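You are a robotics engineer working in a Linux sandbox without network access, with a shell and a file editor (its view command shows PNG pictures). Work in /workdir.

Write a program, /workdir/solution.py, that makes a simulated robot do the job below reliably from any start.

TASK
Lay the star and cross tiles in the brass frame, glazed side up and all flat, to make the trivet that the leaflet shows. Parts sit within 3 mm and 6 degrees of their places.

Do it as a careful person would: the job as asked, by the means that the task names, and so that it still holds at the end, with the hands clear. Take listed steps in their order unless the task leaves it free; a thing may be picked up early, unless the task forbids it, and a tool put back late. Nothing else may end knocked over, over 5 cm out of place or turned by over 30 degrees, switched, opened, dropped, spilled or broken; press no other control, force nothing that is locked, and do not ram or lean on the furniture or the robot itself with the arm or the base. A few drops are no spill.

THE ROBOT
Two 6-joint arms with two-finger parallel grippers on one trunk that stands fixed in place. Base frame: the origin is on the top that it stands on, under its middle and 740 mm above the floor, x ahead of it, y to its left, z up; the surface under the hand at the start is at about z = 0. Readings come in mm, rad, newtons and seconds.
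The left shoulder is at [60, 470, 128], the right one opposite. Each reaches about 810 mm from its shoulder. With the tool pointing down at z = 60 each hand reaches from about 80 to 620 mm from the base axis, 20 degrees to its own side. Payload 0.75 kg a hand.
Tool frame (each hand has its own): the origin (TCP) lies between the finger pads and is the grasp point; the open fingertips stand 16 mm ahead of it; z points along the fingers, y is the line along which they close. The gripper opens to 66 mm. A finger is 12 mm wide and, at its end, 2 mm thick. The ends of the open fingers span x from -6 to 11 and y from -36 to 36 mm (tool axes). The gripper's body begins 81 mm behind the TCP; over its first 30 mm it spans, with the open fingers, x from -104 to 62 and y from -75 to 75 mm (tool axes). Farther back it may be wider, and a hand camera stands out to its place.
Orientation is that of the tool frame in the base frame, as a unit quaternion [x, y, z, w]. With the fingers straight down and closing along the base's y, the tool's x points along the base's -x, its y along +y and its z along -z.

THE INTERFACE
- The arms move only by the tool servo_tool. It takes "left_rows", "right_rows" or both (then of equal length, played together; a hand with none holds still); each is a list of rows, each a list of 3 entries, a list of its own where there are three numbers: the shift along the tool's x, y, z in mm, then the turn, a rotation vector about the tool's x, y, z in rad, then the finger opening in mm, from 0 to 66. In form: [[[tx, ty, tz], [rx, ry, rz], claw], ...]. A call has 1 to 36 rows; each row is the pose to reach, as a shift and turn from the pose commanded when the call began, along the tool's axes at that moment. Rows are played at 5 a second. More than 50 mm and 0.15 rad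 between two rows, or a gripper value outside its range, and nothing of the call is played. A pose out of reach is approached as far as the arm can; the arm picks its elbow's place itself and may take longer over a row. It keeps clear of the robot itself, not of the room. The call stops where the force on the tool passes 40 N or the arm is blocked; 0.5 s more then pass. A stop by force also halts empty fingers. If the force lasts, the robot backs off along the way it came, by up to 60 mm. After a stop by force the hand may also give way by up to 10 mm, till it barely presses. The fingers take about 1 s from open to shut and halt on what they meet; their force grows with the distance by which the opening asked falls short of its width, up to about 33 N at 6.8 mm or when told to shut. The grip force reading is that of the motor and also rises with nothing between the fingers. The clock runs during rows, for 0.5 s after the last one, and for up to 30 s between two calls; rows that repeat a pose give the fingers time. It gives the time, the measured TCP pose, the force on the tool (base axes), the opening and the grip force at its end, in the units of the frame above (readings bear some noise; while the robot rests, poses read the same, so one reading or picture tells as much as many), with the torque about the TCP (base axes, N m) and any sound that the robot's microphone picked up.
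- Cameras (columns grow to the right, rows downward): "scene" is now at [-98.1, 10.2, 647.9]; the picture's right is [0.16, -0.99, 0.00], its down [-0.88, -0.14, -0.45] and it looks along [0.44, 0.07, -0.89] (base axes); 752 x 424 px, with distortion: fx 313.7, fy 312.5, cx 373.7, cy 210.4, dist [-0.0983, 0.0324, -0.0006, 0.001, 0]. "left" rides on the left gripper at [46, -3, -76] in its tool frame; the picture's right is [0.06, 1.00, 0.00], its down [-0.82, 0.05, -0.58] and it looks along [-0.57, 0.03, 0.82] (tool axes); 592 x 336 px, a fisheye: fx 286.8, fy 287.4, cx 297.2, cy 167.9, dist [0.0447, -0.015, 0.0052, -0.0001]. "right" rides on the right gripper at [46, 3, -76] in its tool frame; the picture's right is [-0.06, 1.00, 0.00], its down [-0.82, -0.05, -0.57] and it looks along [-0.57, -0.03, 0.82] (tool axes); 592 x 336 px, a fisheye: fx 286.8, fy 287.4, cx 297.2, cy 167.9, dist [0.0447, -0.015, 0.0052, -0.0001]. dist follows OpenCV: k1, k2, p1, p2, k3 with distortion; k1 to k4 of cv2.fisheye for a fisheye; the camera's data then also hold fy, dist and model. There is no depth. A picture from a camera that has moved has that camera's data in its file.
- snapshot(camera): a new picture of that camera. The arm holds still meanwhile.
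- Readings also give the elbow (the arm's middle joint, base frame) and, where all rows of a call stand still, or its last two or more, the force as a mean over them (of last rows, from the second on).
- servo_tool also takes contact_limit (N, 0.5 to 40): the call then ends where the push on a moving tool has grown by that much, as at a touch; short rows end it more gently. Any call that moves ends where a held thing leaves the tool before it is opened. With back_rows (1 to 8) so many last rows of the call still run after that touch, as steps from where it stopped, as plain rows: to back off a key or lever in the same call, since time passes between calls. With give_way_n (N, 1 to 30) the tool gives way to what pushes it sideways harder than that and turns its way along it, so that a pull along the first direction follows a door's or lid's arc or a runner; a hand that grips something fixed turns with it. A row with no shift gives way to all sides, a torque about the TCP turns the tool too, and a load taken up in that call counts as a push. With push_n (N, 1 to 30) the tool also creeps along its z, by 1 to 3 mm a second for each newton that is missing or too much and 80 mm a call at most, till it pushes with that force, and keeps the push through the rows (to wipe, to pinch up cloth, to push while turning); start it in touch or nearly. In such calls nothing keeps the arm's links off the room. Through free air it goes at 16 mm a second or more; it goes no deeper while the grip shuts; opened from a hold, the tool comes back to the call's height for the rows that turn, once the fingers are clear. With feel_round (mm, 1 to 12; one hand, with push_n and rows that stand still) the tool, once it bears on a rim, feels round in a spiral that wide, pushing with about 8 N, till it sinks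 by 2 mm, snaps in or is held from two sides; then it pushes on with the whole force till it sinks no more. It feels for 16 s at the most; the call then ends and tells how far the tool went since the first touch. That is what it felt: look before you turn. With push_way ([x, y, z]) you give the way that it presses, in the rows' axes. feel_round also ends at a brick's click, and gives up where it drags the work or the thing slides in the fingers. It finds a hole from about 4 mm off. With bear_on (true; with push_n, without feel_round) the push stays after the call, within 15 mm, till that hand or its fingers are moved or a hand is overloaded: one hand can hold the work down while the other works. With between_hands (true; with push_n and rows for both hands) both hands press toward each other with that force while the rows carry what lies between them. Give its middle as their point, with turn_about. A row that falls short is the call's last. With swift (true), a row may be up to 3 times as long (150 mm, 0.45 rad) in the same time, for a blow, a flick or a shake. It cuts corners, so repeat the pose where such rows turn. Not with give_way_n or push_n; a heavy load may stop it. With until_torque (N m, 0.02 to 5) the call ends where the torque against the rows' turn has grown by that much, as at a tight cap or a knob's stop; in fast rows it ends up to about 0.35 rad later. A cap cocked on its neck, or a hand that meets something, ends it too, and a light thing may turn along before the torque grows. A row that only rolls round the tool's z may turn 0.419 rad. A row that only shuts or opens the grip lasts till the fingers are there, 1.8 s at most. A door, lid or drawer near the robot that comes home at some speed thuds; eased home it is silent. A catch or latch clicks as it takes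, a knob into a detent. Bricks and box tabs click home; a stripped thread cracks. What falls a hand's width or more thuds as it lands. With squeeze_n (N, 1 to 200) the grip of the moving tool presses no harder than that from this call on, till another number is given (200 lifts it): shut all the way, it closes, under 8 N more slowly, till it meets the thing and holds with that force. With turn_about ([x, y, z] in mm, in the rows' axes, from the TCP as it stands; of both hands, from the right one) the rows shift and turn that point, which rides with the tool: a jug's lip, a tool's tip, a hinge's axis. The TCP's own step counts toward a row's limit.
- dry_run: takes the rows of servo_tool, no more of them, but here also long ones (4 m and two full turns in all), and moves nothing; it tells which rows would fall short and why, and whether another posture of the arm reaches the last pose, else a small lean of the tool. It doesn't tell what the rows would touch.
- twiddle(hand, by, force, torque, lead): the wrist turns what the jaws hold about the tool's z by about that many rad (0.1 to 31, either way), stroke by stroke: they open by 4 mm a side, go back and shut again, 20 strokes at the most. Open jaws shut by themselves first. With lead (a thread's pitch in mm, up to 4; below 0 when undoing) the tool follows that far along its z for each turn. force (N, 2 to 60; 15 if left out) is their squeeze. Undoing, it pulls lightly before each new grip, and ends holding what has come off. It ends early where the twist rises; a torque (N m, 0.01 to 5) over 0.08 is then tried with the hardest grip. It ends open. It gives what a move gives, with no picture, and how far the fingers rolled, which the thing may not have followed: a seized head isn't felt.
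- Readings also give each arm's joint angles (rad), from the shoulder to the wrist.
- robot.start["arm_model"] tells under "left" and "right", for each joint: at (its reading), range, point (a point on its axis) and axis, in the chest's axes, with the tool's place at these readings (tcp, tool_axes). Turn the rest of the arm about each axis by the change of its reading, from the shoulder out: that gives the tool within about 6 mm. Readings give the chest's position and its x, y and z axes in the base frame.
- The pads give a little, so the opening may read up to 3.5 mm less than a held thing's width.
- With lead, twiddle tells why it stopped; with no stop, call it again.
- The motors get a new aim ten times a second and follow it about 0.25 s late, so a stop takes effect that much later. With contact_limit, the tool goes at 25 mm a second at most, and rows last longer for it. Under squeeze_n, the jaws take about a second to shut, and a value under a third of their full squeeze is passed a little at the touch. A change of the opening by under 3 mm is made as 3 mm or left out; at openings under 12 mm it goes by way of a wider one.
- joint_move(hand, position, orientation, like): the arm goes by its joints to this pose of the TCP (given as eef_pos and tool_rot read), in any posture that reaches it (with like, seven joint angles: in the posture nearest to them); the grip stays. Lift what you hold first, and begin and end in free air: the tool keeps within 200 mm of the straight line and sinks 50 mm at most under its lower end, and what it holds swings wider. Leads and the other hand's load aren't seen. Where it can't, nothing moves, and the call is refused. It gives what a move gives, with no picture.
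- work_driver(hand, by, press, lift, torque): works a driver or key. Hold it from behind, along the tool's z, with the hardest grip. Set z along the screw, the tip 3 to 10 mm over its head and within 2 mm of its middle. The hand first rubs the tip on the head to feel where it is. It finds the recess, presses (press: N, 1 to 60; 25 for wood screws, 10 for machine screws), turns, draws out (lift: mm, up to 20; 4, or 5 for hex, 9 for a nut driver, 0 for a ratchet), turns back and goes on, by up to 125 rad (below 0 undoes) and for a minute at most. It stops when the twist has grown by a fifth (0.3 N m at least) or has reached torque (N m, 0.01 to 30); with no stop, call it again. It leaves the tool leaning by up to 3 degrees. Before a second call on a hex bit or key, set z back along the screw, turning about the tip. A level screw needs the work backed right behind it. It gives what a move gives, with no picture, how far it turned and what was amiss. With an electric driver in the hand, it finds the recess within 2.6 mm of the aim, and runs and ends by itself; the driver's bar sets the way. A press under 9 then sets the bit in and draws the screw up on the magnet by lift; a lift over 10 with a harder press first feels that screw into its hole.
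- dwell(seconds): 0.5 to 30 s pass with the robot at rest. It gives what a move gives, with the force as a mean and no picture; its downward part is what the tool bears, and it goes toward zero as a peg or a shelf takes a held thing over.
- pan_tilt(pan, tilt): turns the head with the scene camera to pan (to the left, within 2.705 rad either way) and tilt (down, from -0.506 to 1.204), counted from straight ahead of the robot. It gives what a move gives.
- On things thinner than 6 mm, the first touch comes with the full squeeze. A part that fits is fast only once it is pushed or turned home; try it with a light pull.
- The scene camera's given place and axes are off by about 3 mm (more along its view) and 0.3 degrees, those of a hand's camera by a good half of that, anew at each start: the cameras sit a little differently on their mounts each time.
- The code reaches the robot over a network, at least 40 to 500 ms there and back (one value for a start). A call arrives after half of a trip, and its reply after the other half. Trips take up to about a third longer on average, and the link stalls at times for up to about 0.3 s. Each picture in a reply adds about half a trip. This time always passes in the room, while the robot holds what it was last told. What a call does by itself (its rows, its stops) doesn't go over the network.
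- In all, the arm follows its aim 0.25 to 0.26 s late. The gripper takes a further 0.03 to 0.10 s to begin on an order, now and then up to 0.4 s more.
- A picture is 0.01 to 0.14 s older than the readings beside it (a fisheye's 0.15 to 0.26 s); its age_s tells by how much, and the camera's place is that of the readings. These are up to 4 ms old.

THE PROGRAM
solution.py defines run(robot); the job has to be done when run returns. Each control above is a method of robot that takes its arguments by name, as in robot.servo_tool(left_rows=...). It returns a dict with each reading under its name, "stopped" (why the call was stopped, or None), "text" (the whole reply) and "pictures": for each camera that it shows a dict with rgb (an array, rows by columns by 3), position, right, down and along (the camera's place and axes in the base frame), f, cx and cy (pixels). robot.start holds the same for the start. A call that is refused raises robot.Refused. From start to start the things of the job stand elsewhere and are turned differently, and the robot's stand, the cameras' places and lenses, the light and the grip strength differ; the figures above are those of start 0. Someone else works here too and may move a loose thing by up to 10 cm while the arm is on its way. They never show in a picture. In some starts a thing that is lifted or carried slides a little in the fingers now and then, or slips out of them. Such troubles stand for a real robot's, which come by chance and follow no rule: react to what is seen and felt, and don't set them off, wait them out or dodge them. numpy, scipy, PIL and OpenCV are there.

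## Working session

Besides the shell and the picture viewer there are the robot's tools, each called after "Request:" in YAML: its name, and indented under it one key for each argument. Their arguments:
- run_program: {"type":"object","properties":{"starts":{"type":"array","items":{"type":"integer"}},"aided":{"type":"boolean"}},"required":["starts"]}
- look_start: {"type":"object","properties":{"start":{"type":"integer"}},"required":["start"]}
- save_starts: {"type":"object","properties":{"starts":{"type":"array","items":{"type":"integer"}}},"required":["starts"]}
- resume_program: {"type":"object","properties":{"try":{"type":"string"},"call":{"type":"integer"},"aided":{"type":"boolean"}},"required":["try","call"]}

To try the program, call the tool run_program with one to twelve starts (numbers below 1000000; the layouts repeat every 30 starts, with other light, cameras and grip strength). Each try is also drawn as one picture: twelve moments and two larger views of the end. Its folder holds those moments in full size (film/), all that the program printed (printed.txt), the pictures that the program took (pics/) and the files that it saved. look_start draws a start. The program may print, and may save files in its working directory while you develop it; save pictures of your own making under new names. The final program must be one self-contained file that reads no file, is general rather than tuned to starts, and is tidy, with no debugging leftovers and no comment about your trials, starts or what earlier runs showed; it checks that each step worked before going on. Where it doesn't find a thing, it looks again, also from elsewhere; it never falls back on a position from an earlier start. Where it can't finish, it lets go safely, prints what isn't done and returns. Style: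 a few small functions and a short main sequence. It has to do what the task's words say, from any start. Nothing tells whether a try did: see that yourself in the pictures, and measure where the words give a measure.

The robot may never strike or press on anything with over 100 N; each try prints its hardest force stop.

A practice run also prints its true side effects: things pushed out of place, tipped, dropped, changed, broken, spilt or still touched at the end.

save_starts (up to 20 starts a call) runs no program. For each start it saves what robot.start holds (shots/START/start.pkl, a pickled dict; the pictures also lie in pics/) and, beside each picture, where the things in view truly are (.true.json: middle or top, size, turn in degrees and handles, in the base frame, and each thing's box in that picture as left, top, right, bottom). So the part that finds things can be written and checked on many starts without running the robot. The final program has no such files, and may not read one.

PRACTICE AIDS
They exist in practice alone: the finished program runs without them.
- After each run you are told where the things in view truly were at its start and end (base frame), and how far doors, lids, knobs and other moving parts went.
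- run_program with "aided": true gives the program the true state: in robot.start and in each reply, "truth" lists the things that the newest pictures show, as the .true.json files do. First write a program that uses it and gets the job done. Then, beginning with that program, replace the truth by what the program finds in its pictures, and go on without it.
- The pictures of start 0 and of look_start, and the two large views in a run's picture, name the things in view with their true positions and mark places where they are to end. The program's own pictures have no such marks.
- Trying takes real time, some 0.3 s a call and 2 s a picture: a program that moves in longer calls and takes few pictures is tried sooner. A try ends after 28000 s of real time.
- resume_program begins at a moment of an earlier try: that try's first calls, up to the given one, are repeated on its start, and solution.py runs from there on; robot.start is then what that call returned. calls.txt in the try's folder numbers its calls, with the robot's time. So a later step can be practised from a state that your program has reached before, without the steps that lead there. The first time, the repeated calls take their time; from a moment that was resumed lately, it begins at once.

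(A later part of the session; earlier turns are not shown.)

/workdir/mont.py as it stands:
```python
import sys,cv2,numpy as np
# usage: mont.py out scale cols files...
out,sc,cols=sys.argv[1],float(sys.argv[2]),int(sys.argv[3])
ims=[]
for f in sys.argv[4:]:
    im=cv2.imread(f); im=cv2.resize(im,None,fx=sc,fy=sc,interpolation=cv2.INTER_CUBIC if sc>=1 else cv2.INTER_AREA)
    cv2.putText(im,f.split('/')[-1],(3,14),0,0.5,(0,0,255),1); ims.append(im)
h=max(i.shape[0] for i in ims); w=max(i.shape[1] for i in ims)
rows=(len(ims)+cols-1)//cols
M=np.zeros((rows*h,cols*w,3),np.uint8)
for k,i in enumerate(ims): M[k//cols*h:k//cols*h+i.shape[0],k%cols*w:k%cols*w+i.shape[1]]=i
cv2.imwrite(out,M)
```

View /workdir/v/b.png

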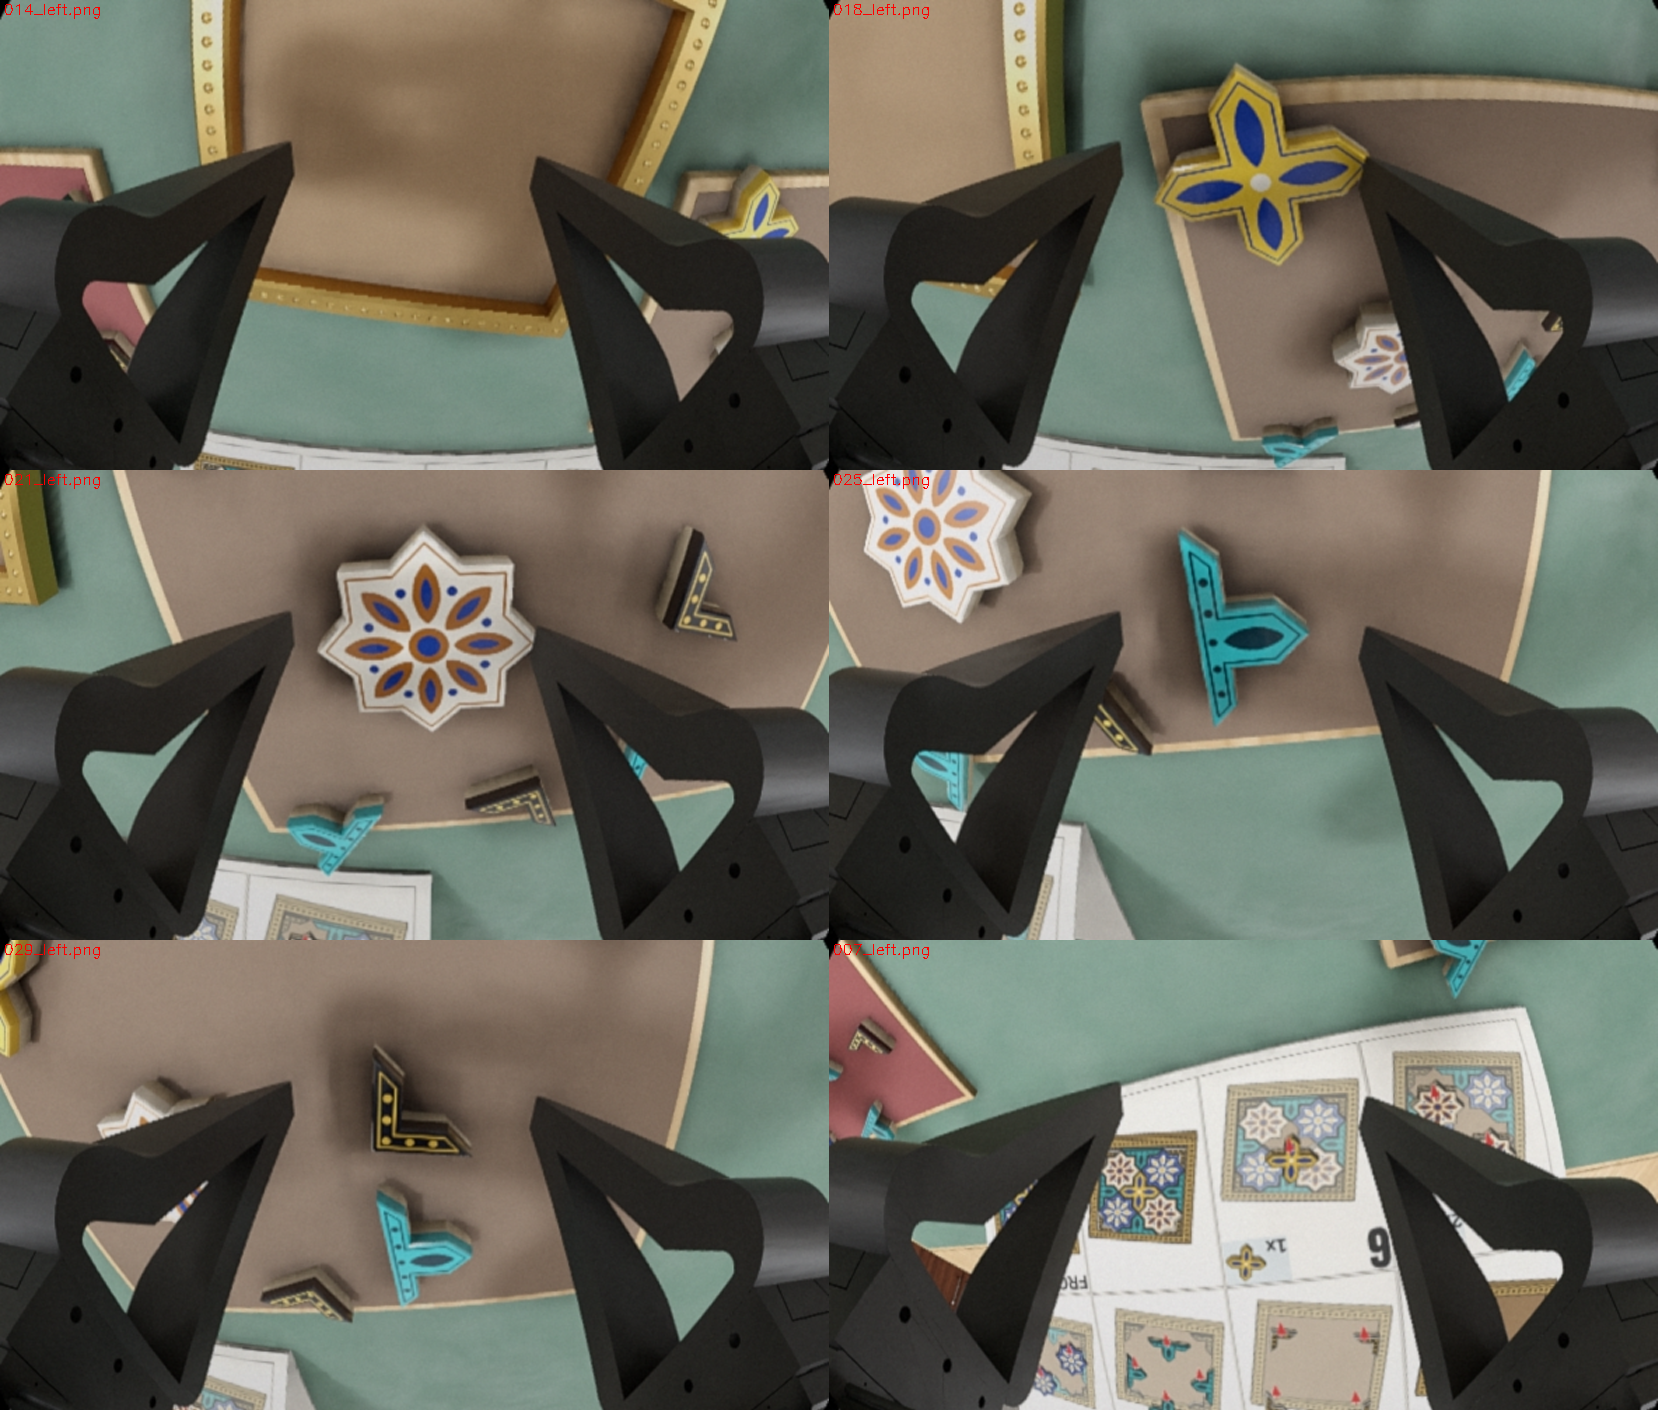

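View /workdir/v/a.png

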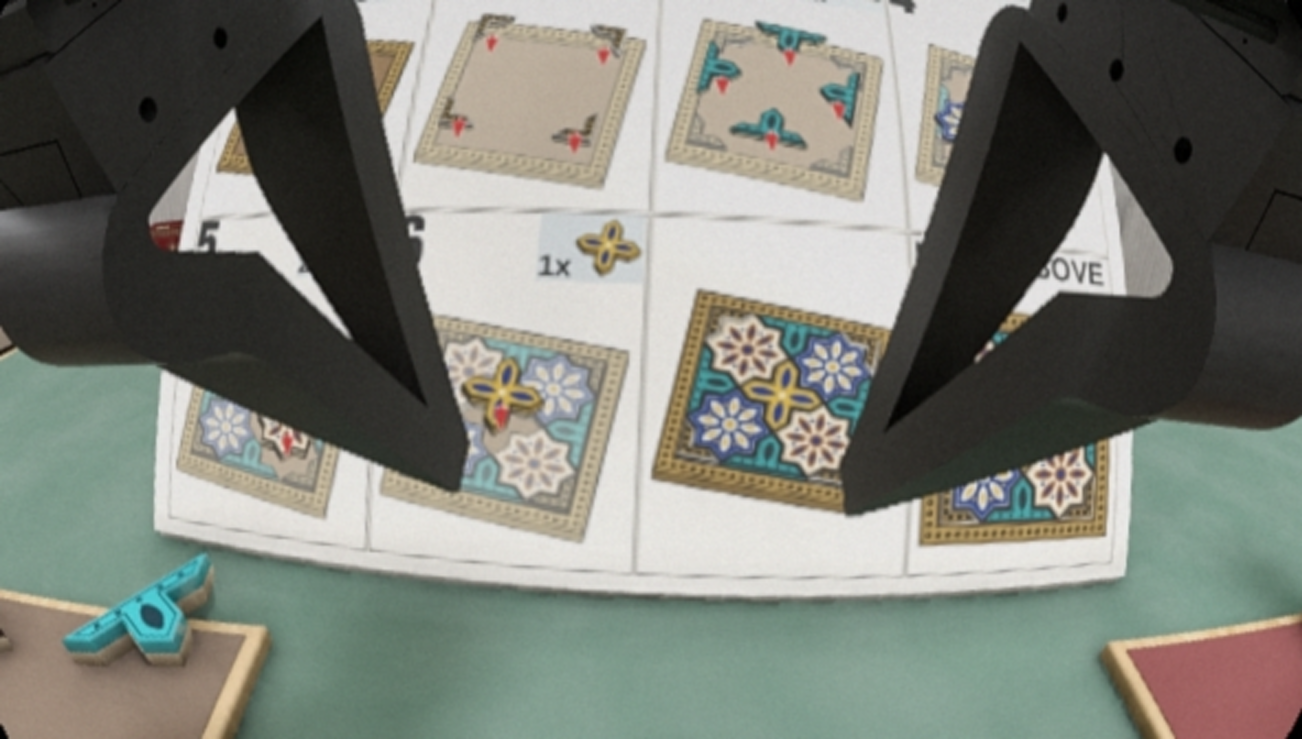

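```bash
cd /workdir
cat > solution.py <<'E'
import numpy as np, time, pickle, sys, os
from scipy.spatial.transform import Rotation as Rot
DOWN=np.diag([-1.,1,-1])
def Rx(a): return Rot.from_euler('x',a,degrees=True).as_matrix()
def Rz(a): return Rot.from_euler('z',a,degrees=True).as_matrix()
def Ry(a): return Rot.from_euler('y',a,degrees=True).as_matrix()
def run(robot):
    log=[]; cmd={}; last={}
    truth=robot.start['truth']
    rng=np.random.default_rng(1)
    def rec(kind,h,r):
        r={k:v for k,v in r.items() if k not in('text','truth')}
        log.append(dict(kind=kind,hand=h,cmd=cmd.get(h),r=r))
    def jm(h,p,R):
        try:
            r=robot.joint_move(hand=h,position=[float(x) for x in p],orientation=Rot.from_matrix(R).as_quat().tolist())
        except robot.Refused as e:
            print('refused',e); return False
        cmd[h]=(np.array(p,float),R); rec('jm',h,r); return True
    def sv(h,p,R,g=66,hold=1,step=25):
        p0,R0=cmd[h]; d=R0.T@(np.array(p)-p0); w=Rot.from_matrix(R0.T@R).as_rotvec()
        n=int(max(1,np.ceil(np.linalg.norm(d)/step),np.ceil(np.linalg.norm(w)/0.13)))
        rows=[[(d*min(1,(i+1)/n)).tolist(),(w*min(1,(i+1)/n)).tolist(),g] for i in range(n+hold)]
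        r=robot.servo_tool(**{h+'_rows':rows}); cmd[h]=(np.array(p,float),R); rec('sv',h,r)
        if r['stopped']: print(r['stopped'])
    def snap(c):
        r=robot.snapshot(camera=c); rec('snap',c,r)
    jm('left',[300,330,220],DOWN)
    jm('right',[330,-330,220],DOWN)
    robot.pan_tilt(pan=0,tilt=1.0); snap('scene')
    F=np.array([t['centre'] for t in truth if 'frame' in t['name']][0])
    for h,s in (('left',1),('right',-1)):
        jm(h,[110,s*200,100],Rz(-s*60)@DOWN)
        for g in (66,50,35,20,8,0):
            sv(h,*cmd[h],g=g,hold=4); snap(h)
        sv(h,*cmd[h],g=66,hold=4)
        for k in range(16):
            yaw=-s*60+rng.uniform(-110,110); 
            R=Rz(yaw)@Ry(rng.uniform(-15,25))@Rx(rng.uniform(-12,12))@DOWN
            p=np.array([F[0]+rng.uniform(-30,30),F[1]+rng.uniform(-30,30),rng.uniform(60,140)])
            sv(h,p,R,hold=2); snap(h)
        # small steps
        R=Rz(-s*60)@DOWN; p=np.array([F[0],F[1],70.])
        sv(h,p,R,hold=2)
        for ax in range(3):
            for d in [1.5]*8+[-1.5]*14+[1.5]*6:
                p=p.copy(); p[ax]+=d; sv(h,p,R,hold=0)
                if h=='left' and ax<2 and len(log)%2: snap(h)
        jm(h,[300,s*330,220],DOWN)
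    done=set()
    for t in truth:
        if 'tile' not in t['name'] or t['name'] in done or t['centre'][1]<0: continue
        done.add(t['name']); h='left'; c=np.array(t['centre'])
        jm(h,[c[0],c[1],120],Rz(-40)@DOWN)
        for yaw,tl in ((-130,20),(-40,25),(50,-15),(-40,-25),(-100,-5)):
            R=Rz(yaw)@Ry(tl)@DOWN
            sv(h,c+[0,0,40],R,hold=2); snap(h)
    pickle.dump(dict(log=log,truth=truth),open('log.pkl','wb'))
E
```

```text
(no output)
```

Request:
run_program:
  starts: [0,23]
  aided: true

```text
start 0: the program ran to its end; ended at 512 s after 379 calls; force stops 0; side effects: none; picture: runs/006_start0/film.png
truly, at the start (base frame, mm): brass trivet frame middle [215.0, -23.0, 10.0], turned -96.0 degrees; black corner tile middle [284.0, 281.0, 16.0], turned 90.0 degrees; teal edge tile middle [348.0, 289.0, 16.0], turned 10.0 degrees; blue star tile middle [190.0, 324.0, 16.0], turned -118.0 degrees; black corner tile middle [357.0, -213.0, 16.0], turned -78.0 degrees; teal edge tile middle [339.0, -307.0, 16.0], turned -147.0 degrees; white star tile middle [313.0, 192.0, 16.0], turned -173.0 degrees; black corner tile middle [391.0, 235.0, 16.0], turned -60.0 degrees; teal edge tile middle [412.0, 152.0, 16.0], turned 154.0 degrees; blue star tile middle [403.0, -438.0, 16.0], turned -39.0 degrees; black corner tile middle [257.0, -185.0, 16.0], turned -153.0 degrees; teal edge tile middle [422.0, -301.0, 16.0], turned -72.0 degrees; white star tile middle [251.0, -323.0, 16.0], turned 73.0 degrees; yellow cross tile middle [233.0, 120.0, 16.0], turned -74.0 degrees; red felt board middle [326.0, -311.0, 5.0], turned -93.0 degrees; trivet leaflet middle [571.0, 0.0, 133.0], turned -89.0 degrees
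truly, at the end (base frame, mm): brass trivet frame middle [215.0, -23.0, 10.0], turned -96.0 degrees; black corner tile middle [284.0, 281.0, 16.0], turned 90.0 degrees; blue star tile middle [190.0, 324.0, 16.0], turned -118.0 degrees; black corner tile middle [357.0, -213.0, 16.0], turned -78.0 degrees; teal edge tile middle [339.0, -307.0, 16.0], turned -147.0 degrees; white star tile middle [313.0, 192.0, 16.0], turned -173.0 degrees; black corner tile middle [391.0, 235.0, 16.0], turned -60.0 degrees; teal edge tile middle [412.0, 152.0, 16.0], turned 154.0 degrees; blue star tile middle [403.0, -438.0, 16.0], turned -39.0 degrees; black corner tile middle [257.0, -185.0, 16.0], turned -153.0 degrees; teal edge tile middle [422.0, -301.0, 16.0], turned -72.0 degrees; white star tile middle [251.0, -323.0, 16.0], turned 73.0 degrees; yellow cross tile middle [233.0, 120.0, 16.0], turned -74.0 degrees; brown felt board middle [301.0, 239.0, 5.0], turned -80.0 degrees; red felt board middle [326.0, -311.0, 5.0], turned -93.0 degrees; trivet leaflet middle [571.0, 0.0, 133.0], turned -89.0 degrees

start 23: the program ran to its end; ended at 509 s after 379 calls; force stops 0; side effects: none; picture: runs/006_start23/film.png
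truly, at the start (base frame, mm): brass trivet frame middle [230.0, -22.0, 10.0], turned -78.0 degrees; black corner tile middle [307.0, 201.0, 16.0], turned -41.0 degrees; teal edge tile middle [322.0, 306.0, 16.0], turned 165.0 degrees; blue star tile middle [202.0, 374.0, 16.0], turned -2.0 degrees; black corner tile middle [390.0, -417.0, 16.0], turned -167.0 degrees; teal edge tile middle [341.0, -329.0, 16.0], turned -94.0 degrees; white star tile middle [171.0, 241.0, 13.0], turned -118.0 degrees; black corner tile middle [380.0, 214.0, 16.0], turned -156.0 degrees; teal edge tile middle [400.0, 143.0, 16.0], turned 6.0 degrees; blue star tile middle [351.0, -180.0, 16.0], turned -113.0 degrees; black corner tile middle [235.0, -184.0, 16.0], turned -4.0 degrees; teal edge tile middle [421.0, -322.0, 16.0], turned -78.0 degrees; white star tile middle [269.0, -434.0, 13.0], turned -59.0 degrees; yellow cross tile middle [210.0, 132.0, 16.0], turned -110.0 degrees; brown felt board middle [295.0, 245.0, 5.0], turned -90.0 degrees; red felt board middle [315.0, -285.0, 5.0], turned -97.0 degrees
truly, at the end (base frame, mm): brass trivet frame middle [230.0, -22.0, 10.0], turned -78.0 degrees; black corner tile middle [307.0, 201.0, 16.0], turned -41.0 degrees; blue star tile middle [202.0, 374.0, 16.0], turned -2.0 degrees; black corner tile middle [390.0, -417.0, 16.0], turned -167.0 degrees; teal edge tile middle [341.0, -329.0, 16.0], turned -94.0 degrees; white star tile middle [171.0, 241.0, 13.0], turned -118.0 degrees; black corner tile middle [380.0, 214.0, 16.0], turned -156.0 degrees; teal edge tile middle [400.0, 143.0, 16.0], turned 6.0 degrees; blue star tile middle [351.0, -180.0, 16.0], turned -113.0 degrees; black corner tile middle [235.0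, -184.0, 16.0], turned -4.0 degrees; teal edge tile middle [421.0, -322.0, 16.0], turned -78.0 degrees; white star tile middle [269.0, -434.0, 13.0], turned -59.0 degrees; yellow cross tile middle [210.0, 132.0, 16.0], turned -110.0 degrees; brown felt board middle [295.0, 245.0, 5.0], turned -90.0 degrees; red felt board middle [315.0, -285.0, 5.0], turned -97.0 degrees; trivet leaflet middle [566.0, -2.0, 133.0], turned -87.0 degrees
```

```bash
cd /workdir; ls runs; ls -la --time-style=full-iso runs/*/log.pkl
```

```text
002_start1
004_start0
005_start0
006_start0
006_start23
-rw-r--r-- 1 agent agent  5156621 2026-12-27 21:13:39.749337312 +0000 runs/005_start0/log.pkl
-rw-r--r-- 1 agent agent 75926413 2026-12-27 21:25:33.705303870 +0000 runs/006_start0/log.pkl
-rw-r--r-- 1 agent agent 75926548 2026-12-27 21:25:33.201303849 +0000 runs/006_start23/log.pkl
```

```bash
cd /workdir; df -h . | tail -1; cat > kin.py <<'E'
import numpy as np
from scipy.spatial.transform import Rotation as Rot
def rx(a): c,s=np.cos(a),np.sin(a); return np.array([[1,0,0],[0,c,-s],[0,s,c]])
def ry(a): c,s=np.cos(a),np.sin(a); return np.array([[c,0,s],[0,1,0],[-s,0,c]])
def rz(a): c,s=np.cos(a),np.sin(a); return np.array([[c,-s,0],[s,c,0],[0,0,1]])
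SH={'left':np.array([60,470,127.9]),'right':np.array([60,-470,127.9])}
SG={'left':np.array([-1,1,1,-1,1,-1]),'right':np.ones(6)}
def fk(h,q):
    R=rz(q[0])@ry(q[1]); p=SH[h]+R@[60,0,300]
    R=R@ry(q[2]); p=p+R@[0,0,300]
    R=R@rz(q[3])@ry(q[4])@rz(q[5])
    return p+R@[0,0,199.75],R
def ik(h,p,R):
    w=p-R[:,2]*199.75-SH[h]; q0=np.arctan2(w[1],w[0]); r=np.hypot(w[0],w[1]); d=np.hypot(r,w[2]); U=np.hypot(60,300)
    a=np.arccos(np.clip((U*U+d*d-9e4)/(2*U*d),-1,1)); b=np.pi-np.arccos(np.clip((U*U+9e4-d*d)/(600*U),-1,1))
    off=np.arctan2(60,300); q1=np.arctan2(r,w[2])-a-off; q2=b+off
    M=(rz(q0)@ry(q1+q2)).T@R
    return np.array([q0,q1,q2,np.arctan2(M[1,2],M[0,2]),np.arccos(M[2,2]),np.arctan2(M[2,1],-M[2,0])])
def jq(h,r): return np.array(r[h+'_joint angles'])[[0,1,3,4,5,6]]*SG[h]
def rpose(h,r): return np.array(r[h+'_eef_pos']),Rot.from_quat(r[h+'_tool_rot']).as_matrix()
E
cat > /tmp/a.py <<'E'
import sys; sys.path.insert(0,'/workdir')
from kin import *; import pickle
np.set_printoptions(precision=1,suppress=True,linewidth=200)
L=pickle.load(open('runs/006_start0/log.pkl','rb'))['log']
E=[];prev=None;n=0
for e in L:
    if e['kind']=='snap': continue
    h=e['hand'];r=e['r'];q=jq(h,r);p,R=rpose(h,r);pf,Rf=fk(h,q)
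    E.append(np.r_[pf-p,Rot.from_matrix(R.T@Rf).as_rotvec()*1e3])
    qc=ik(h,*e['cmd']); n+=1
    if prev is not None and 10<n<86: print(e['kind'],'dqc',(qc-prev[0])*1e3,'dq',(q-prev[1])*1e3,'err',(q-qc)*1e3,'p',p-e['cmd'][0])
    prev=(qc,q)
print(np.mean(E,0),np.std(E,0))
E
python3 /tmp/a.py | tr -s ' ' | sed 's/\[ /[/g; s/ \]/]/g; s/\. / /g; s/\.\]/]/g'
```

```text
/dev/vda        252G  1.7G   80G   3% /
sv dqc [239 1311.6 -2013.7 -249.4 1064.7 59.3] dq [229 1220 -1838 -218 965 94] err [-10.3 -83.5 177.6 33.4 -97.4 31.2] p [-9.6 16.6 -7.8]
sv dqc [-153.8 -604.1 1022.7 226.5 -759.2 -1228.3] dq [-157 -559 971 206 -731 -1267] err [-13.5 -38.4 125.9 12.9 -69.2 -7.5] p [-8.5 17 -17.4]
sv dqc [5.8 588.1 -1022.7 65.1 709.9 1918.5] dq [9 443 -768 59 583 1908] err [-10.3 -183.5 380.6 6.9 -196.1 -18] p [-8.4 17.5 -7.6]
sv dqc [3.7 -648.1 1008.7 -37.2 -788.9 478.9] dq [-7 -511 762 -19 -663 471] err [-21 -46.3 133.9 25.1 -70.2 -25.9] p [-11 16.7 -17.6]
sv dqc [78.4 118.8 -182.4 -240.2 124.5 -2807.6] dq [85 108 -158 -250 110 -2763] err [-14.4 -57.1 158.3 15.3 -84.7 18.7] p [-10.1 16.6 -19]
sv dqc [-55.7 -131.1 225.6 340.1 -182.3 1607.7] dq [-54 -111 186 339 -156 1568] err [-12.7 -37 118.7 14.2 -58.4 -21] p [-9.1 15.9 -16.9]
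sv dqc [-82.4 90.8 -141.4 0.1 237.5 1765.9] dq [-85 54 -108 1 218 1762] err [-15.2 -73.9 152.1 15.1 -77.9 -24.9] p [-9.1 18.7 -8.2]
sv dqc [25.6 57.7 -67.5 57.3 2.3 -2107.1] dq [22 56 -59 56 -1 -2101] err [-18.8 -75.6 160.6 13.8 -81.2 -18.8] p [-11.2 17.9 -8.2]
sv dqc [-30.7 177.1 -306 147.2 192.6 1736.1] dq [-28 150 -248 143 167 1710] err [-16.1 -102.7 218.6 9.6 -106.8 -44.9] p [-9.2 17.5 -7.9]
sv dqc [187.5 -389.4 749 -430 -672.5 13.4] dq [194 -321 640 -425 -630 53] err [-9.6 -34.3 109.6 14.6 -64.3 -5.4] p [-8.5 17.2 -16]
sv dqc [-9 13.8 33.3 -29.5 -47.3 -300.6] dq [-5 0 30 -32 -45 -292] err [-5.7 -48.2 106.2 12 -62 3.2] p [-7.3 17.4 -7.8]
sv dqc [-130.5 349 -665.2 372.2 573.4 41.7] dq [-136 303 -574 368 532 6] err [-11.2 -94.2 197.4 7.8 -103.4 -32.5] p [-9.7 17.8 -7.9]
sv dqc [11.3 -217.5 250.9 -262.2 -32.6 -2601.6] dq [10 -176 202 -258 -14 -2571] err [-12.5 -52.7 148.5 12 -84.7 -2] p [-8 17.2 -17.7]
sv dqc [144.4 103.9 53.9 -293.8 -37.2 466] dq [150 87 42 -291 -35 485] err [-6.9 -69.6 136.6 14.8 -82.5 17] p [-7.1 16.1 -5.1]
sv dqc [-233.9 99 -228.8 544 126.3 -335.2] dq [-242 87 -190 542 117 -386] err [-15 -81.7 175.4 12.8 -91.9 -33.9] p [-8.5 17.9 -7.5]
sv dqc [22.3 -194.9 301.5 -107.9 -358.6 556.8] dq [17 -150 253 -96 -337 559] err [-20.3 -36.8 126.9 24.8 -70.2 -31.6] p [-9.8 17.1 -18.7]
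sv dqc [99.5 77.4 -60.5 -102.2 87.7 857.4] dq [107 48 -42 -111 77 879] err [-12.8 -66.1 145.5 16 -80.9 -10] p [-9.3 18.6 -8.1]
sv dqc [2.8 1.7 -3.1 0 1.3 2.8] dq [1 0 0 0 2 0] err [-14.6 -67.9 148.5 16 -80.3 -12.8] p [-10.5 18.7 -8]
sv dqc [2.8 1.8 -3.1 0 1.4 2.8] dq [2 5 -8 0 3 4] err [-15.3 -64.6 143.7 16 -78.6 -11.5] p [-10.1 18 -8.1]
sv dqc [2.8 1.8 -3.2 0 1.4 2.8] dq [4 1 -2 0 0 3] err [-14.1 -65.4 144.8 16 -80 -11.3] p [-9.9 18.1 -7.8]
sv dqc [2.8 1.8 -3.2 0 1.4 2.8] dq [3 2 -2 0 0 2] err [-13.9 -65.2 146 16 -81.4 -12.1] p [-10.1 18.2 -8.5]
sv dqc [2.7 1.8 -3.2 0 1.4 2.7] dq [4 0 -2 0 2 4] err [-12.6 -67 147.3 16 -80.8 -10.8] p [-9.8 18.4 -8.2]
sv dqc [2.7 1.8 -3.3 0 1.4 2.7] dq [3 2 -3 0 2 1] err [-12.3 -66.9 147.5 16 -80.2 -12.5] p [-9.7 18 -8]
sv dqc [2.7 1.9 -3.3 0 1.4 2.7] dq [2 2 -5 0 2 4] err [-13.1 -66.8 145.8 16 -79.7 -11.3] p [-9.3 18.2 -7.5]
sv dqc [2.7 1.9 -3.3 0 1.5 2.7] dq [2 0 0 0 0 2] err [-13.8 -68.6 149.2 16 -81.1 -12] p [-10.3 18 -7.8]
sv dqc [-2.7 -1.9 3.3 0 -1.5 -2.7] dq [0 1 -2 0 0 0] err [-11.1 -65.8 143.8 16 -79.7 -9.3] p [-8.6 17.8 -7.7]
sv dqc [-2.7 -1.9 3.3 0 -1.4 -2.7] dq [0 0 -2 0 0 0] err [-8.3 -63.9 138.5 16 -78.2 -6.5] p [-7.1 17.7 -7.6]
sv dqc [-2.7 -1.8 3.3 0 -1.4 -2.7] dq [0 0 0 0 1 -2] err [-5.6 -62 135.3 16 -75.8 -5.8] p [-6.1 17.5 -7.5]
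sv dqc [-2.7 -1.8 3.2 0 -1.4 -2.7] dq [-6 0 0 0 -1 -4] err [-8.9 -60.2 132 16 -75.4 -7.1] p [-6.3 16.8 -7.7]
sv dqc [-2.8 -1.8 3.2 0 -1.4 -2.8] dq [-3 0 2 0 0 -3] err [-9.1 -58.4 130.8 16 -74 -7.3] p [-6.8 16.4 -8]
sv dqc [-2.8 -1.8 3.2 0 -1.4 -2.8] dq [-4 0 0 0 0 -2] err [-10.3 -56.6 127.7 16 -72.6 -6.5] p [-7 16 -8.1]
sv dqc [-2.8 -1.8 3.1 0 -1.4 -2.8] dq [-1 0 3 0 -2 -3] err [-8.6 -54.9 127.5 16 -73.3 -6.8] p [-7.1 16.4 -9.4]
sv dqc [-2.8 -1.7 3.1 0 -1.3 -2.8] dq [-4 0 7 0 -4 -4] err [-9.8 -53.1 131.5 16 -75.9 -8] p [-7.2 17.1 -11.2]
sv dqc [-2.8 -1.7 3.1 0 -1.3 -2.8] dq [-2 0 2 0 0 0] err [-9 -51.4 130.4 16 -74.6 -5.2] p [-6.3 17 -11.2]
sv dqc [-2.8 -1.7 3 0 -1.3 -2.8] dq [-3 0 2 0 0 -5] err [-9.3 -49.7 129.4 16 -73.3 -7.5] p [-7 16.9 -11.5]
sv dqc [-2.8 -1.7 3 0 -1.3 -2.8] dq [-4 -1 3 0 -1 -4] err [-10.5 -49 129.4 16 -73 -8.7] p [-7 17 -12.1]
sv dqc [-2.8 -1.7 2.9 0 -1.3 -2.8] dq [-1 0 2 0 -2 -3] err [-8.7 -47.3 128.5 16 -73.7 -8.9] p [-7.2 17.2 -12.6]
sv dqc [-2.8 -1.7 2.9 0 -1.3 -2.8] dq [-2 0 5 0 -2 -2] err [-7.9 -45.7 130.6 16 -74.5 -8.1] p [-6.5 17.9 -13.8]
sv dqc [-2.8 -1.6 2.9 0 -1.2 -2.8] dq [-4 -2 4 0 -3 -2] err [-9.1 -46 131.7 16 -76.2 -7.3] p [-6.4 18 -14.3]
sv dqc [2.8 1.6 -2.9 0 1.2 2.8] dq [0 0 1 0 0 -1] err [-11.9 -47.7 135.6 16 -77.5 -11.1] p [-8.4 18.2 -14.5]
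sv dqc [2.8 1.7 -2.9 0 1.3 2.8] dq [0 0 0 0 0 0] err [-14.7 -49.3 138.5 16 -78.7 -13.9] p [-9.9 18.2 -14.3]
sv dqc [2.8 1.7 -2.9 0 1.3 2.8] dq [0 0 -1 0 0 1] err [-17.5 -51 140.4 16 -80 -15.7] p [-10.9 18.2 -14]
sv dqc [2.8 1.7 -3 0 1.3 2.8] dq [6 0 0 0 1 4] err [-14.3 -52.7 143.4 16 -80.3 -14.5] p [-10.3 18.4 -14]
sv dqc [2.8 1.7 -3 0 1.3 2.8] dq [3 0 -2 0 0 5] err [-14 -54.4 144.4 16 -81.6 -12.2] p [-10.2 18.6 -13.6]
sv dqc [2.8 1.7 -3.1 0 1.3 2.8] dq [2 0 -5 0 4 2] err [-14.8 -56.1 142.5 16 -78.9 -13] p [-10.4 18.3 -11.9]
sv dqc [0.9 -5.5 9.7 0 -4.2 0.9] dq [2 0 0 0 2 2] err [-13.7 -50.6 132.7 16 -72.7 -11.9] p [-9.5 17.1 -11.9]
sv dqc [0.9 -5.5 9.6 0 -4.2 0.9] dq [0 0 1 0 -4 0] err [-14.6 -45.2 124.1 16 -72.6 -12.8] p [-9.4 15.7 -12.4]
sv dqc [0.9 -5.4 9.5 0 -4.1 0.9] dq [0 -2 11 0 -5 1] err [-15.5 -41.7 125.6 16 -73.5 -12.7] p [-10 15.8 -14.9]
sv dqc [0.9 -5.4 9.4 0 -4.1 0.9] dq [1 0 9 0 -4 2] err [-15.3 -36.4 125.1 16 -73.4 -11.5] p [-9.7 16.5 -17.3]
sv dqc [0.9 -5.3 9.4 0 -4 0.9] dq [2 -3 8 0 -3 0] err [-14.2 -34 123.8 16 -72.4 -12.4] p [-9.7 16.4 -18.2]
sv dqc [0.9 -5.3 9.3 0 -4 0.9] dq [2 -7 11 0 -5 2] err [-13.1 -35.7 125.5 16 -73.4 -11.3] p [-9.1 17.3 -18.1]
sv dqc [0.9 -5.3 9.2 0 -3.9 0.9] dq [0 -4 7 0 -2 0] err [-14 -34.4 123.3 16 -71.5 -12.2] p [-9.3 16.6 -17.5]
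sv dqc [0.9 -5.2 9.1 0 -3.9 0.9] dq [2 -5 9 0 -4 2] err [-12.9 -34.2 123.2 16 -71.6 -11.1] p [-8.9 17.2 -17.4]
sv dqc [-0.9 5.2 -9.1 0 3.9 -0.9] dq [1 -2 0 0 0 0] err [-11 -41.4 132.3 16 -75.5 -10.2] p [-8.8 18.9 -17.2]
sv dqc [-0.9 5.3 -9.2 0 3.9 -0.9] dq [0 0 0 0 0 0] err [-10.1 -46.7 141.5 16 -79.4 -9.3] p [-8.8 20.2 -17]
sv dqc [-0.9 5.3 -9.3 0 4 -0.9] dq [0 0 -7 0 4 0] err [-9.2 -52 143.8 16 -79.4 -8.4] p [-8.4 20.2 -14.6]
sv dqc [-0.9 5.3 -9.4 0 4 -0.9] dq [-1 0 -9 0 3 0] err [-9.3 -57.4 144.1 16 -80.4 -7.5] p [-7.8 19.8 -11.9]
sv dqc [-0.9 5.4 -9.4 0 4.1 -0.9] dq [0 0 -9 0 4 0] err [-8.5 -62.7 144.6 16 -80.5 -6.7] p [-7.2 19.6 -9.3]
sv dqc [-0.9 5.4 -9.5 0 4.1 -0.9] dq [0 2 -10 0 3 0] err [-7.6 -66.2 144.1 16 -81.6 -5.8] p [-7.4 19 -8]
sv dqc [-0.9 5.5 -9.6 0 4.2 -0.9] dq [-2 5 -7 0 4 -2] err [-8.7 -66.6 146.7 16 -81.7 -6.9] p [-7.5 19.2 -8.3]
sv dqc [-0.9 5.5 -9.7 0 4.2 -0.9] dq [-2 4 -9 0 5 -2] err [-9.8 -68.1 147.5 16 -80.9 -8] p [-7.8 19.4 -7.5]
sv dqc [-0.9 5.5 -9.8 0 4.3 -0.9] dq [0 7 -9 0 4 0] err [-9 -66.7 148.3 16 -81.2 -7.1] p [-8.1 19.4 -8.4]
sv dqc [-0.9 5.6 -9.9 0 4.3 -0.9] dq [-2 3 -10 0 5 -2] err [-10.1 -69.3 148.2 16 -80.5 -8.3] p [-8 19 -7.9]
sv dqc [-0.9 5.6 -10 0 4.4 -0.9] dq [0 7 -11 0 3 0] err [-9.2 -67.9 147.2 16 -81.9 -7.4] p [-7.6 18.8 -8]
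sv dqc [-0.9 5.7 -10.1 0 4.4 -0.9] dq [-1 5 -7 0 2 -1] err [-9.4 -68.6 150.3 16 -84.3 -7.6] p [-7.8 19 -8.8]
sv dqc [-0.8 5.7 -10.2 0 4.5 -0.8] dq [0 6 -10 0 5 0] err [-8.5 -68.3 150.5 16 -83.8 -6.7] p [-7.6 18.5 -8]
sv dqc [-0.8 5.8 -10.3 0 4.5 -0.8] dq [-2 5 -11 0 6 0] err [-9.7 -69.1 149.8 16 -82.3 -5.9] p [-7.6 18.8 -7.8]
sv dqc [0.8 -5.8 10.3 0 -4.5 0.8] dq [0 0 0 0 0 0] err [-10.5 -63.3 139.5 16 -77.8 -6.7] p [-7.6 17.1 -7.8]
sv dqc [0.8 -5.7 10.2 0 -4.5 0.8] dq [0 0 2 0 -4 0] err [-11.4 -57.6 131.3 16 -77.3 -7.6] p [-7.6 15.4 -8.3]
sv dqc [0.9 -5.7 10.1 0 -4.4 0.9] dq [0 0 12 0 -3 0] err [-12.2 -51.9 133.2 16 -75.9 -8.4] p [-8.4 16.4 -11.9]
sv dqc [0.9 -5.6 10 0 -4.4 0.9] dq [0 0 11 0 -6 0] err [-13.1 -46.3 134.2 16 -77.5 -9.3] p [-9 17 -14.8]
sv dqc [0.9 -5.6 9.9 0 -4.3 0.9] dq [0 0 7 0 -1 0] err [-14 -40.7 131.3 16 -74.2 -10.1] p [-9.1 16.7 -16.3]
sv dqc [0.9 -5.5 9.8 0 -4.3 0.9] dq [0 -2 5 0 -2 0] err [-14.8 -37.1 126.5 16 -71.9 -11] p [-9.5 16.6 -17.4]
sv dqc [0 -1.3 -2.8 0 4.1 0] dq [0 0 0 0 0 0] err [-14.8 -35.8 129.3 16 -76.1 -11] p [-9.4 16.8 -18.7]
sv dqc [0 -1.3 -2.9 0 4.1 0] dq [0 -2 0 0 2 0] err [-14.8 -36.5 132.1 16 -78.2 -11] p [-9.5 16.9 -19.1]
[0.1 0 -0.3 -0.1 0.8 0.2] [0.3 0.4 0.4 1 1.2 1.6]
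```

```bash
cd /workdir; cat > /tmp/a.py <<'E'
import sys; sys.path.insert(0,'/workdir')
from kin import *; import pickle
np.set_printoptions(precision=0,suppress=True,linewidth=200)
for s in (0,23):
  L=pickle.load(open(f'runs/006_start{s}/log.pkl','rb'))['log']
  n=0
  for e in L:
    if e['kind']=='snap': continue
    h=e['hand'];r=e['r'];q=jq(h,r);p,R=rpose(h,r); qc=ik(h,*e['cmd']); n+=1
    if n in (3,4,10,11,12,111,112,113,120,121,122,123,124,125,126,127,128) or n>250: print(n,e['kind'],h[0],e['cmd'][0],'err',(q-qc)*1e3,'p',p-e['cmd'][0])
E
python3 /tmp/a.py | tr -s ' ' | sed 's/\[ /[/g; s/ \]/]/g; s/\. / /g; s/\.\]/]/g'|head -70
```

```text
3 jm l [110 200 100] err [4 6 -5 -3 9 3] p [0 0 0]
4 sv l [110 200 100] err [4 6 -5 -3 9 3] p [0 1 -0]
10 sv l [110 200 100] err [-0 8 2 2 2 -4] p [0 2 -2]
11 sv l [242 -34 94] err [-10 -83 178 33 -97 31] p [-10 17 -8]
12 sv l [187 -8 103] err [-13 -38 126 13 -69 -7] p [-8 17 -17]
111 sv l [215 -23 70] err [-13 -53 145 16 -81 -10] p [-10 20 -15]
112 jm l [300 330 220] err [1 23 -6 -0 1 6] p [2 -1 -4]
113 jm r [110 -200 100] err [-2 4 -0 0 0 -0] p [0 -1 -1]
120 sv r [110 -200 100] err [0 6 4 0 0 -1] p [-0 -2 -3]
121 sv r [229 -14 94] err [0 6 16 0 -5 -5] p [-2 -4 -8]
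122 sv r [206 -20 76] err [-0 36 1 2 0 5] p [-1 -3 -17]
123 sv r [189 -38 121] err [3 35 -5 -6 6 10] p [-1 -1 -14]
124 sv r [210 -13 96] err [-3 8 10 2 6 -5] p [-1 -5 -7]
125 sv r [207 -26 89] err [1 8 13 -4 -3 -2] p [-1 -3 -7]
126 sv r [204 -34 106] err [-1 36 -1 3 0 -7] p [-0 -2 -16]
127 sv r [231 -17 133] err [-16 -79 227 100 -200 4565] p [-16 -13 -33]
128 sv r [214 -40 71] err [-8 55 -199 39 218 3445] p [1 10 31]
251 sv l [233 120 56] err [-2 25 2 4 -3 -6] p [-1 2 -9]
252 sv l [233 120 56] err [-2 2 16 0 -7 -2] p [-3 4 -5]
3 jm l [110 200 100] err [6 2 -1 -0 6 -2] p [1 2 -0]
4 sv l [110 200 100] err [4 4 2 -0 2 0] p [1 2 -1]
10 sv l [110 200 100] err [2 6 4 -2 0 1] p [0 2 -2]
11 sv l [257 -33 94] err [-8 -50 105 24 -64 13] p [-12 19 -8]
12 sv l [202 -7 103] err [-19 -54 155 12 -85 -9] p [-12 20 -19]
111 sv l [230 -22 70] err [-17 -71 173 19 -102 -15] p [-12 21 -14]
112 jm l [300 330 220] err [-4 19 1 3 -6 -1] p [2 -2 -5]
113 jm r [110 -200 100] err [-4 6 -1 -2 4 2] p [1 -1 -2]
120 sv r [110 -200 100] err [-2 8 2 0 2 -0] p [0 -2 -3]
121 sv r [244 -13 94] err [-1 7 12 0 -0 -6] p [-1 -3 -6]
122 sv r [221 -19 76] err [-2 40 -5 5 6 4] p [-1 -3 -17]
123 sv r [204 -37 121] err [2 31 1 -7 1 6] p [-0 -1 -14]
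124 sv r [225 -12 96] err [-1 9 11 -1 9 -3] p [-1 -5 -7]
125 sv r [222 -25 89] err [2 11 10 -2 -2 -7] p [-2 -2 -7]
126 sv r [219 -33 106] err [-2 35 -1 4 1 -9] p [-0 -1 -16]
127 sv r [246 -16 133] err [-20 -83 229 100 -198 4603] p [-15 -13 -32]
128 sv r [229 -39 71] err [-7 55 -203 36 222 3485] p [2 10 32]
251 sv l [210 132 56] err [-2 24 -5 -5 11 2] p [-1 2 -8]
252 sv l [210 132 56] err [-1 4 11 4 1 1] p [-2 4 -5]
```

```bash
cd /workdir; cat > /tmp/a.py <<'E'
import pickle,cv2,numpy as np
L=pickle.load(open('runs/006_start0/log.pkl','rb'))['log']
S=[e for e in L if e['kind']=='snap']
print(len(S))
ims=[list(e['r']['pictures'].values())[0]['rgb'][:,:,::-1] for e in S]
T=[cv2.resize(i[10:230,180:420],None,fx=1.4,fy=1.4,interpolation=cv2.INTER_CUBIC) for i in ims[-25:]]
cv2.imwrite('v/a.png',np.vstack([np.hstack(T[i*5:i*5+5]) for i in range(5)]))
T=[i for i in ims[1:7]]
cv2.imwrite('v/b.png',np.vstack([np.hstack(T[i*2:i*2+2]) for i in range(3)]))
E
python3 /tmp/a.py
```

```text
126
```

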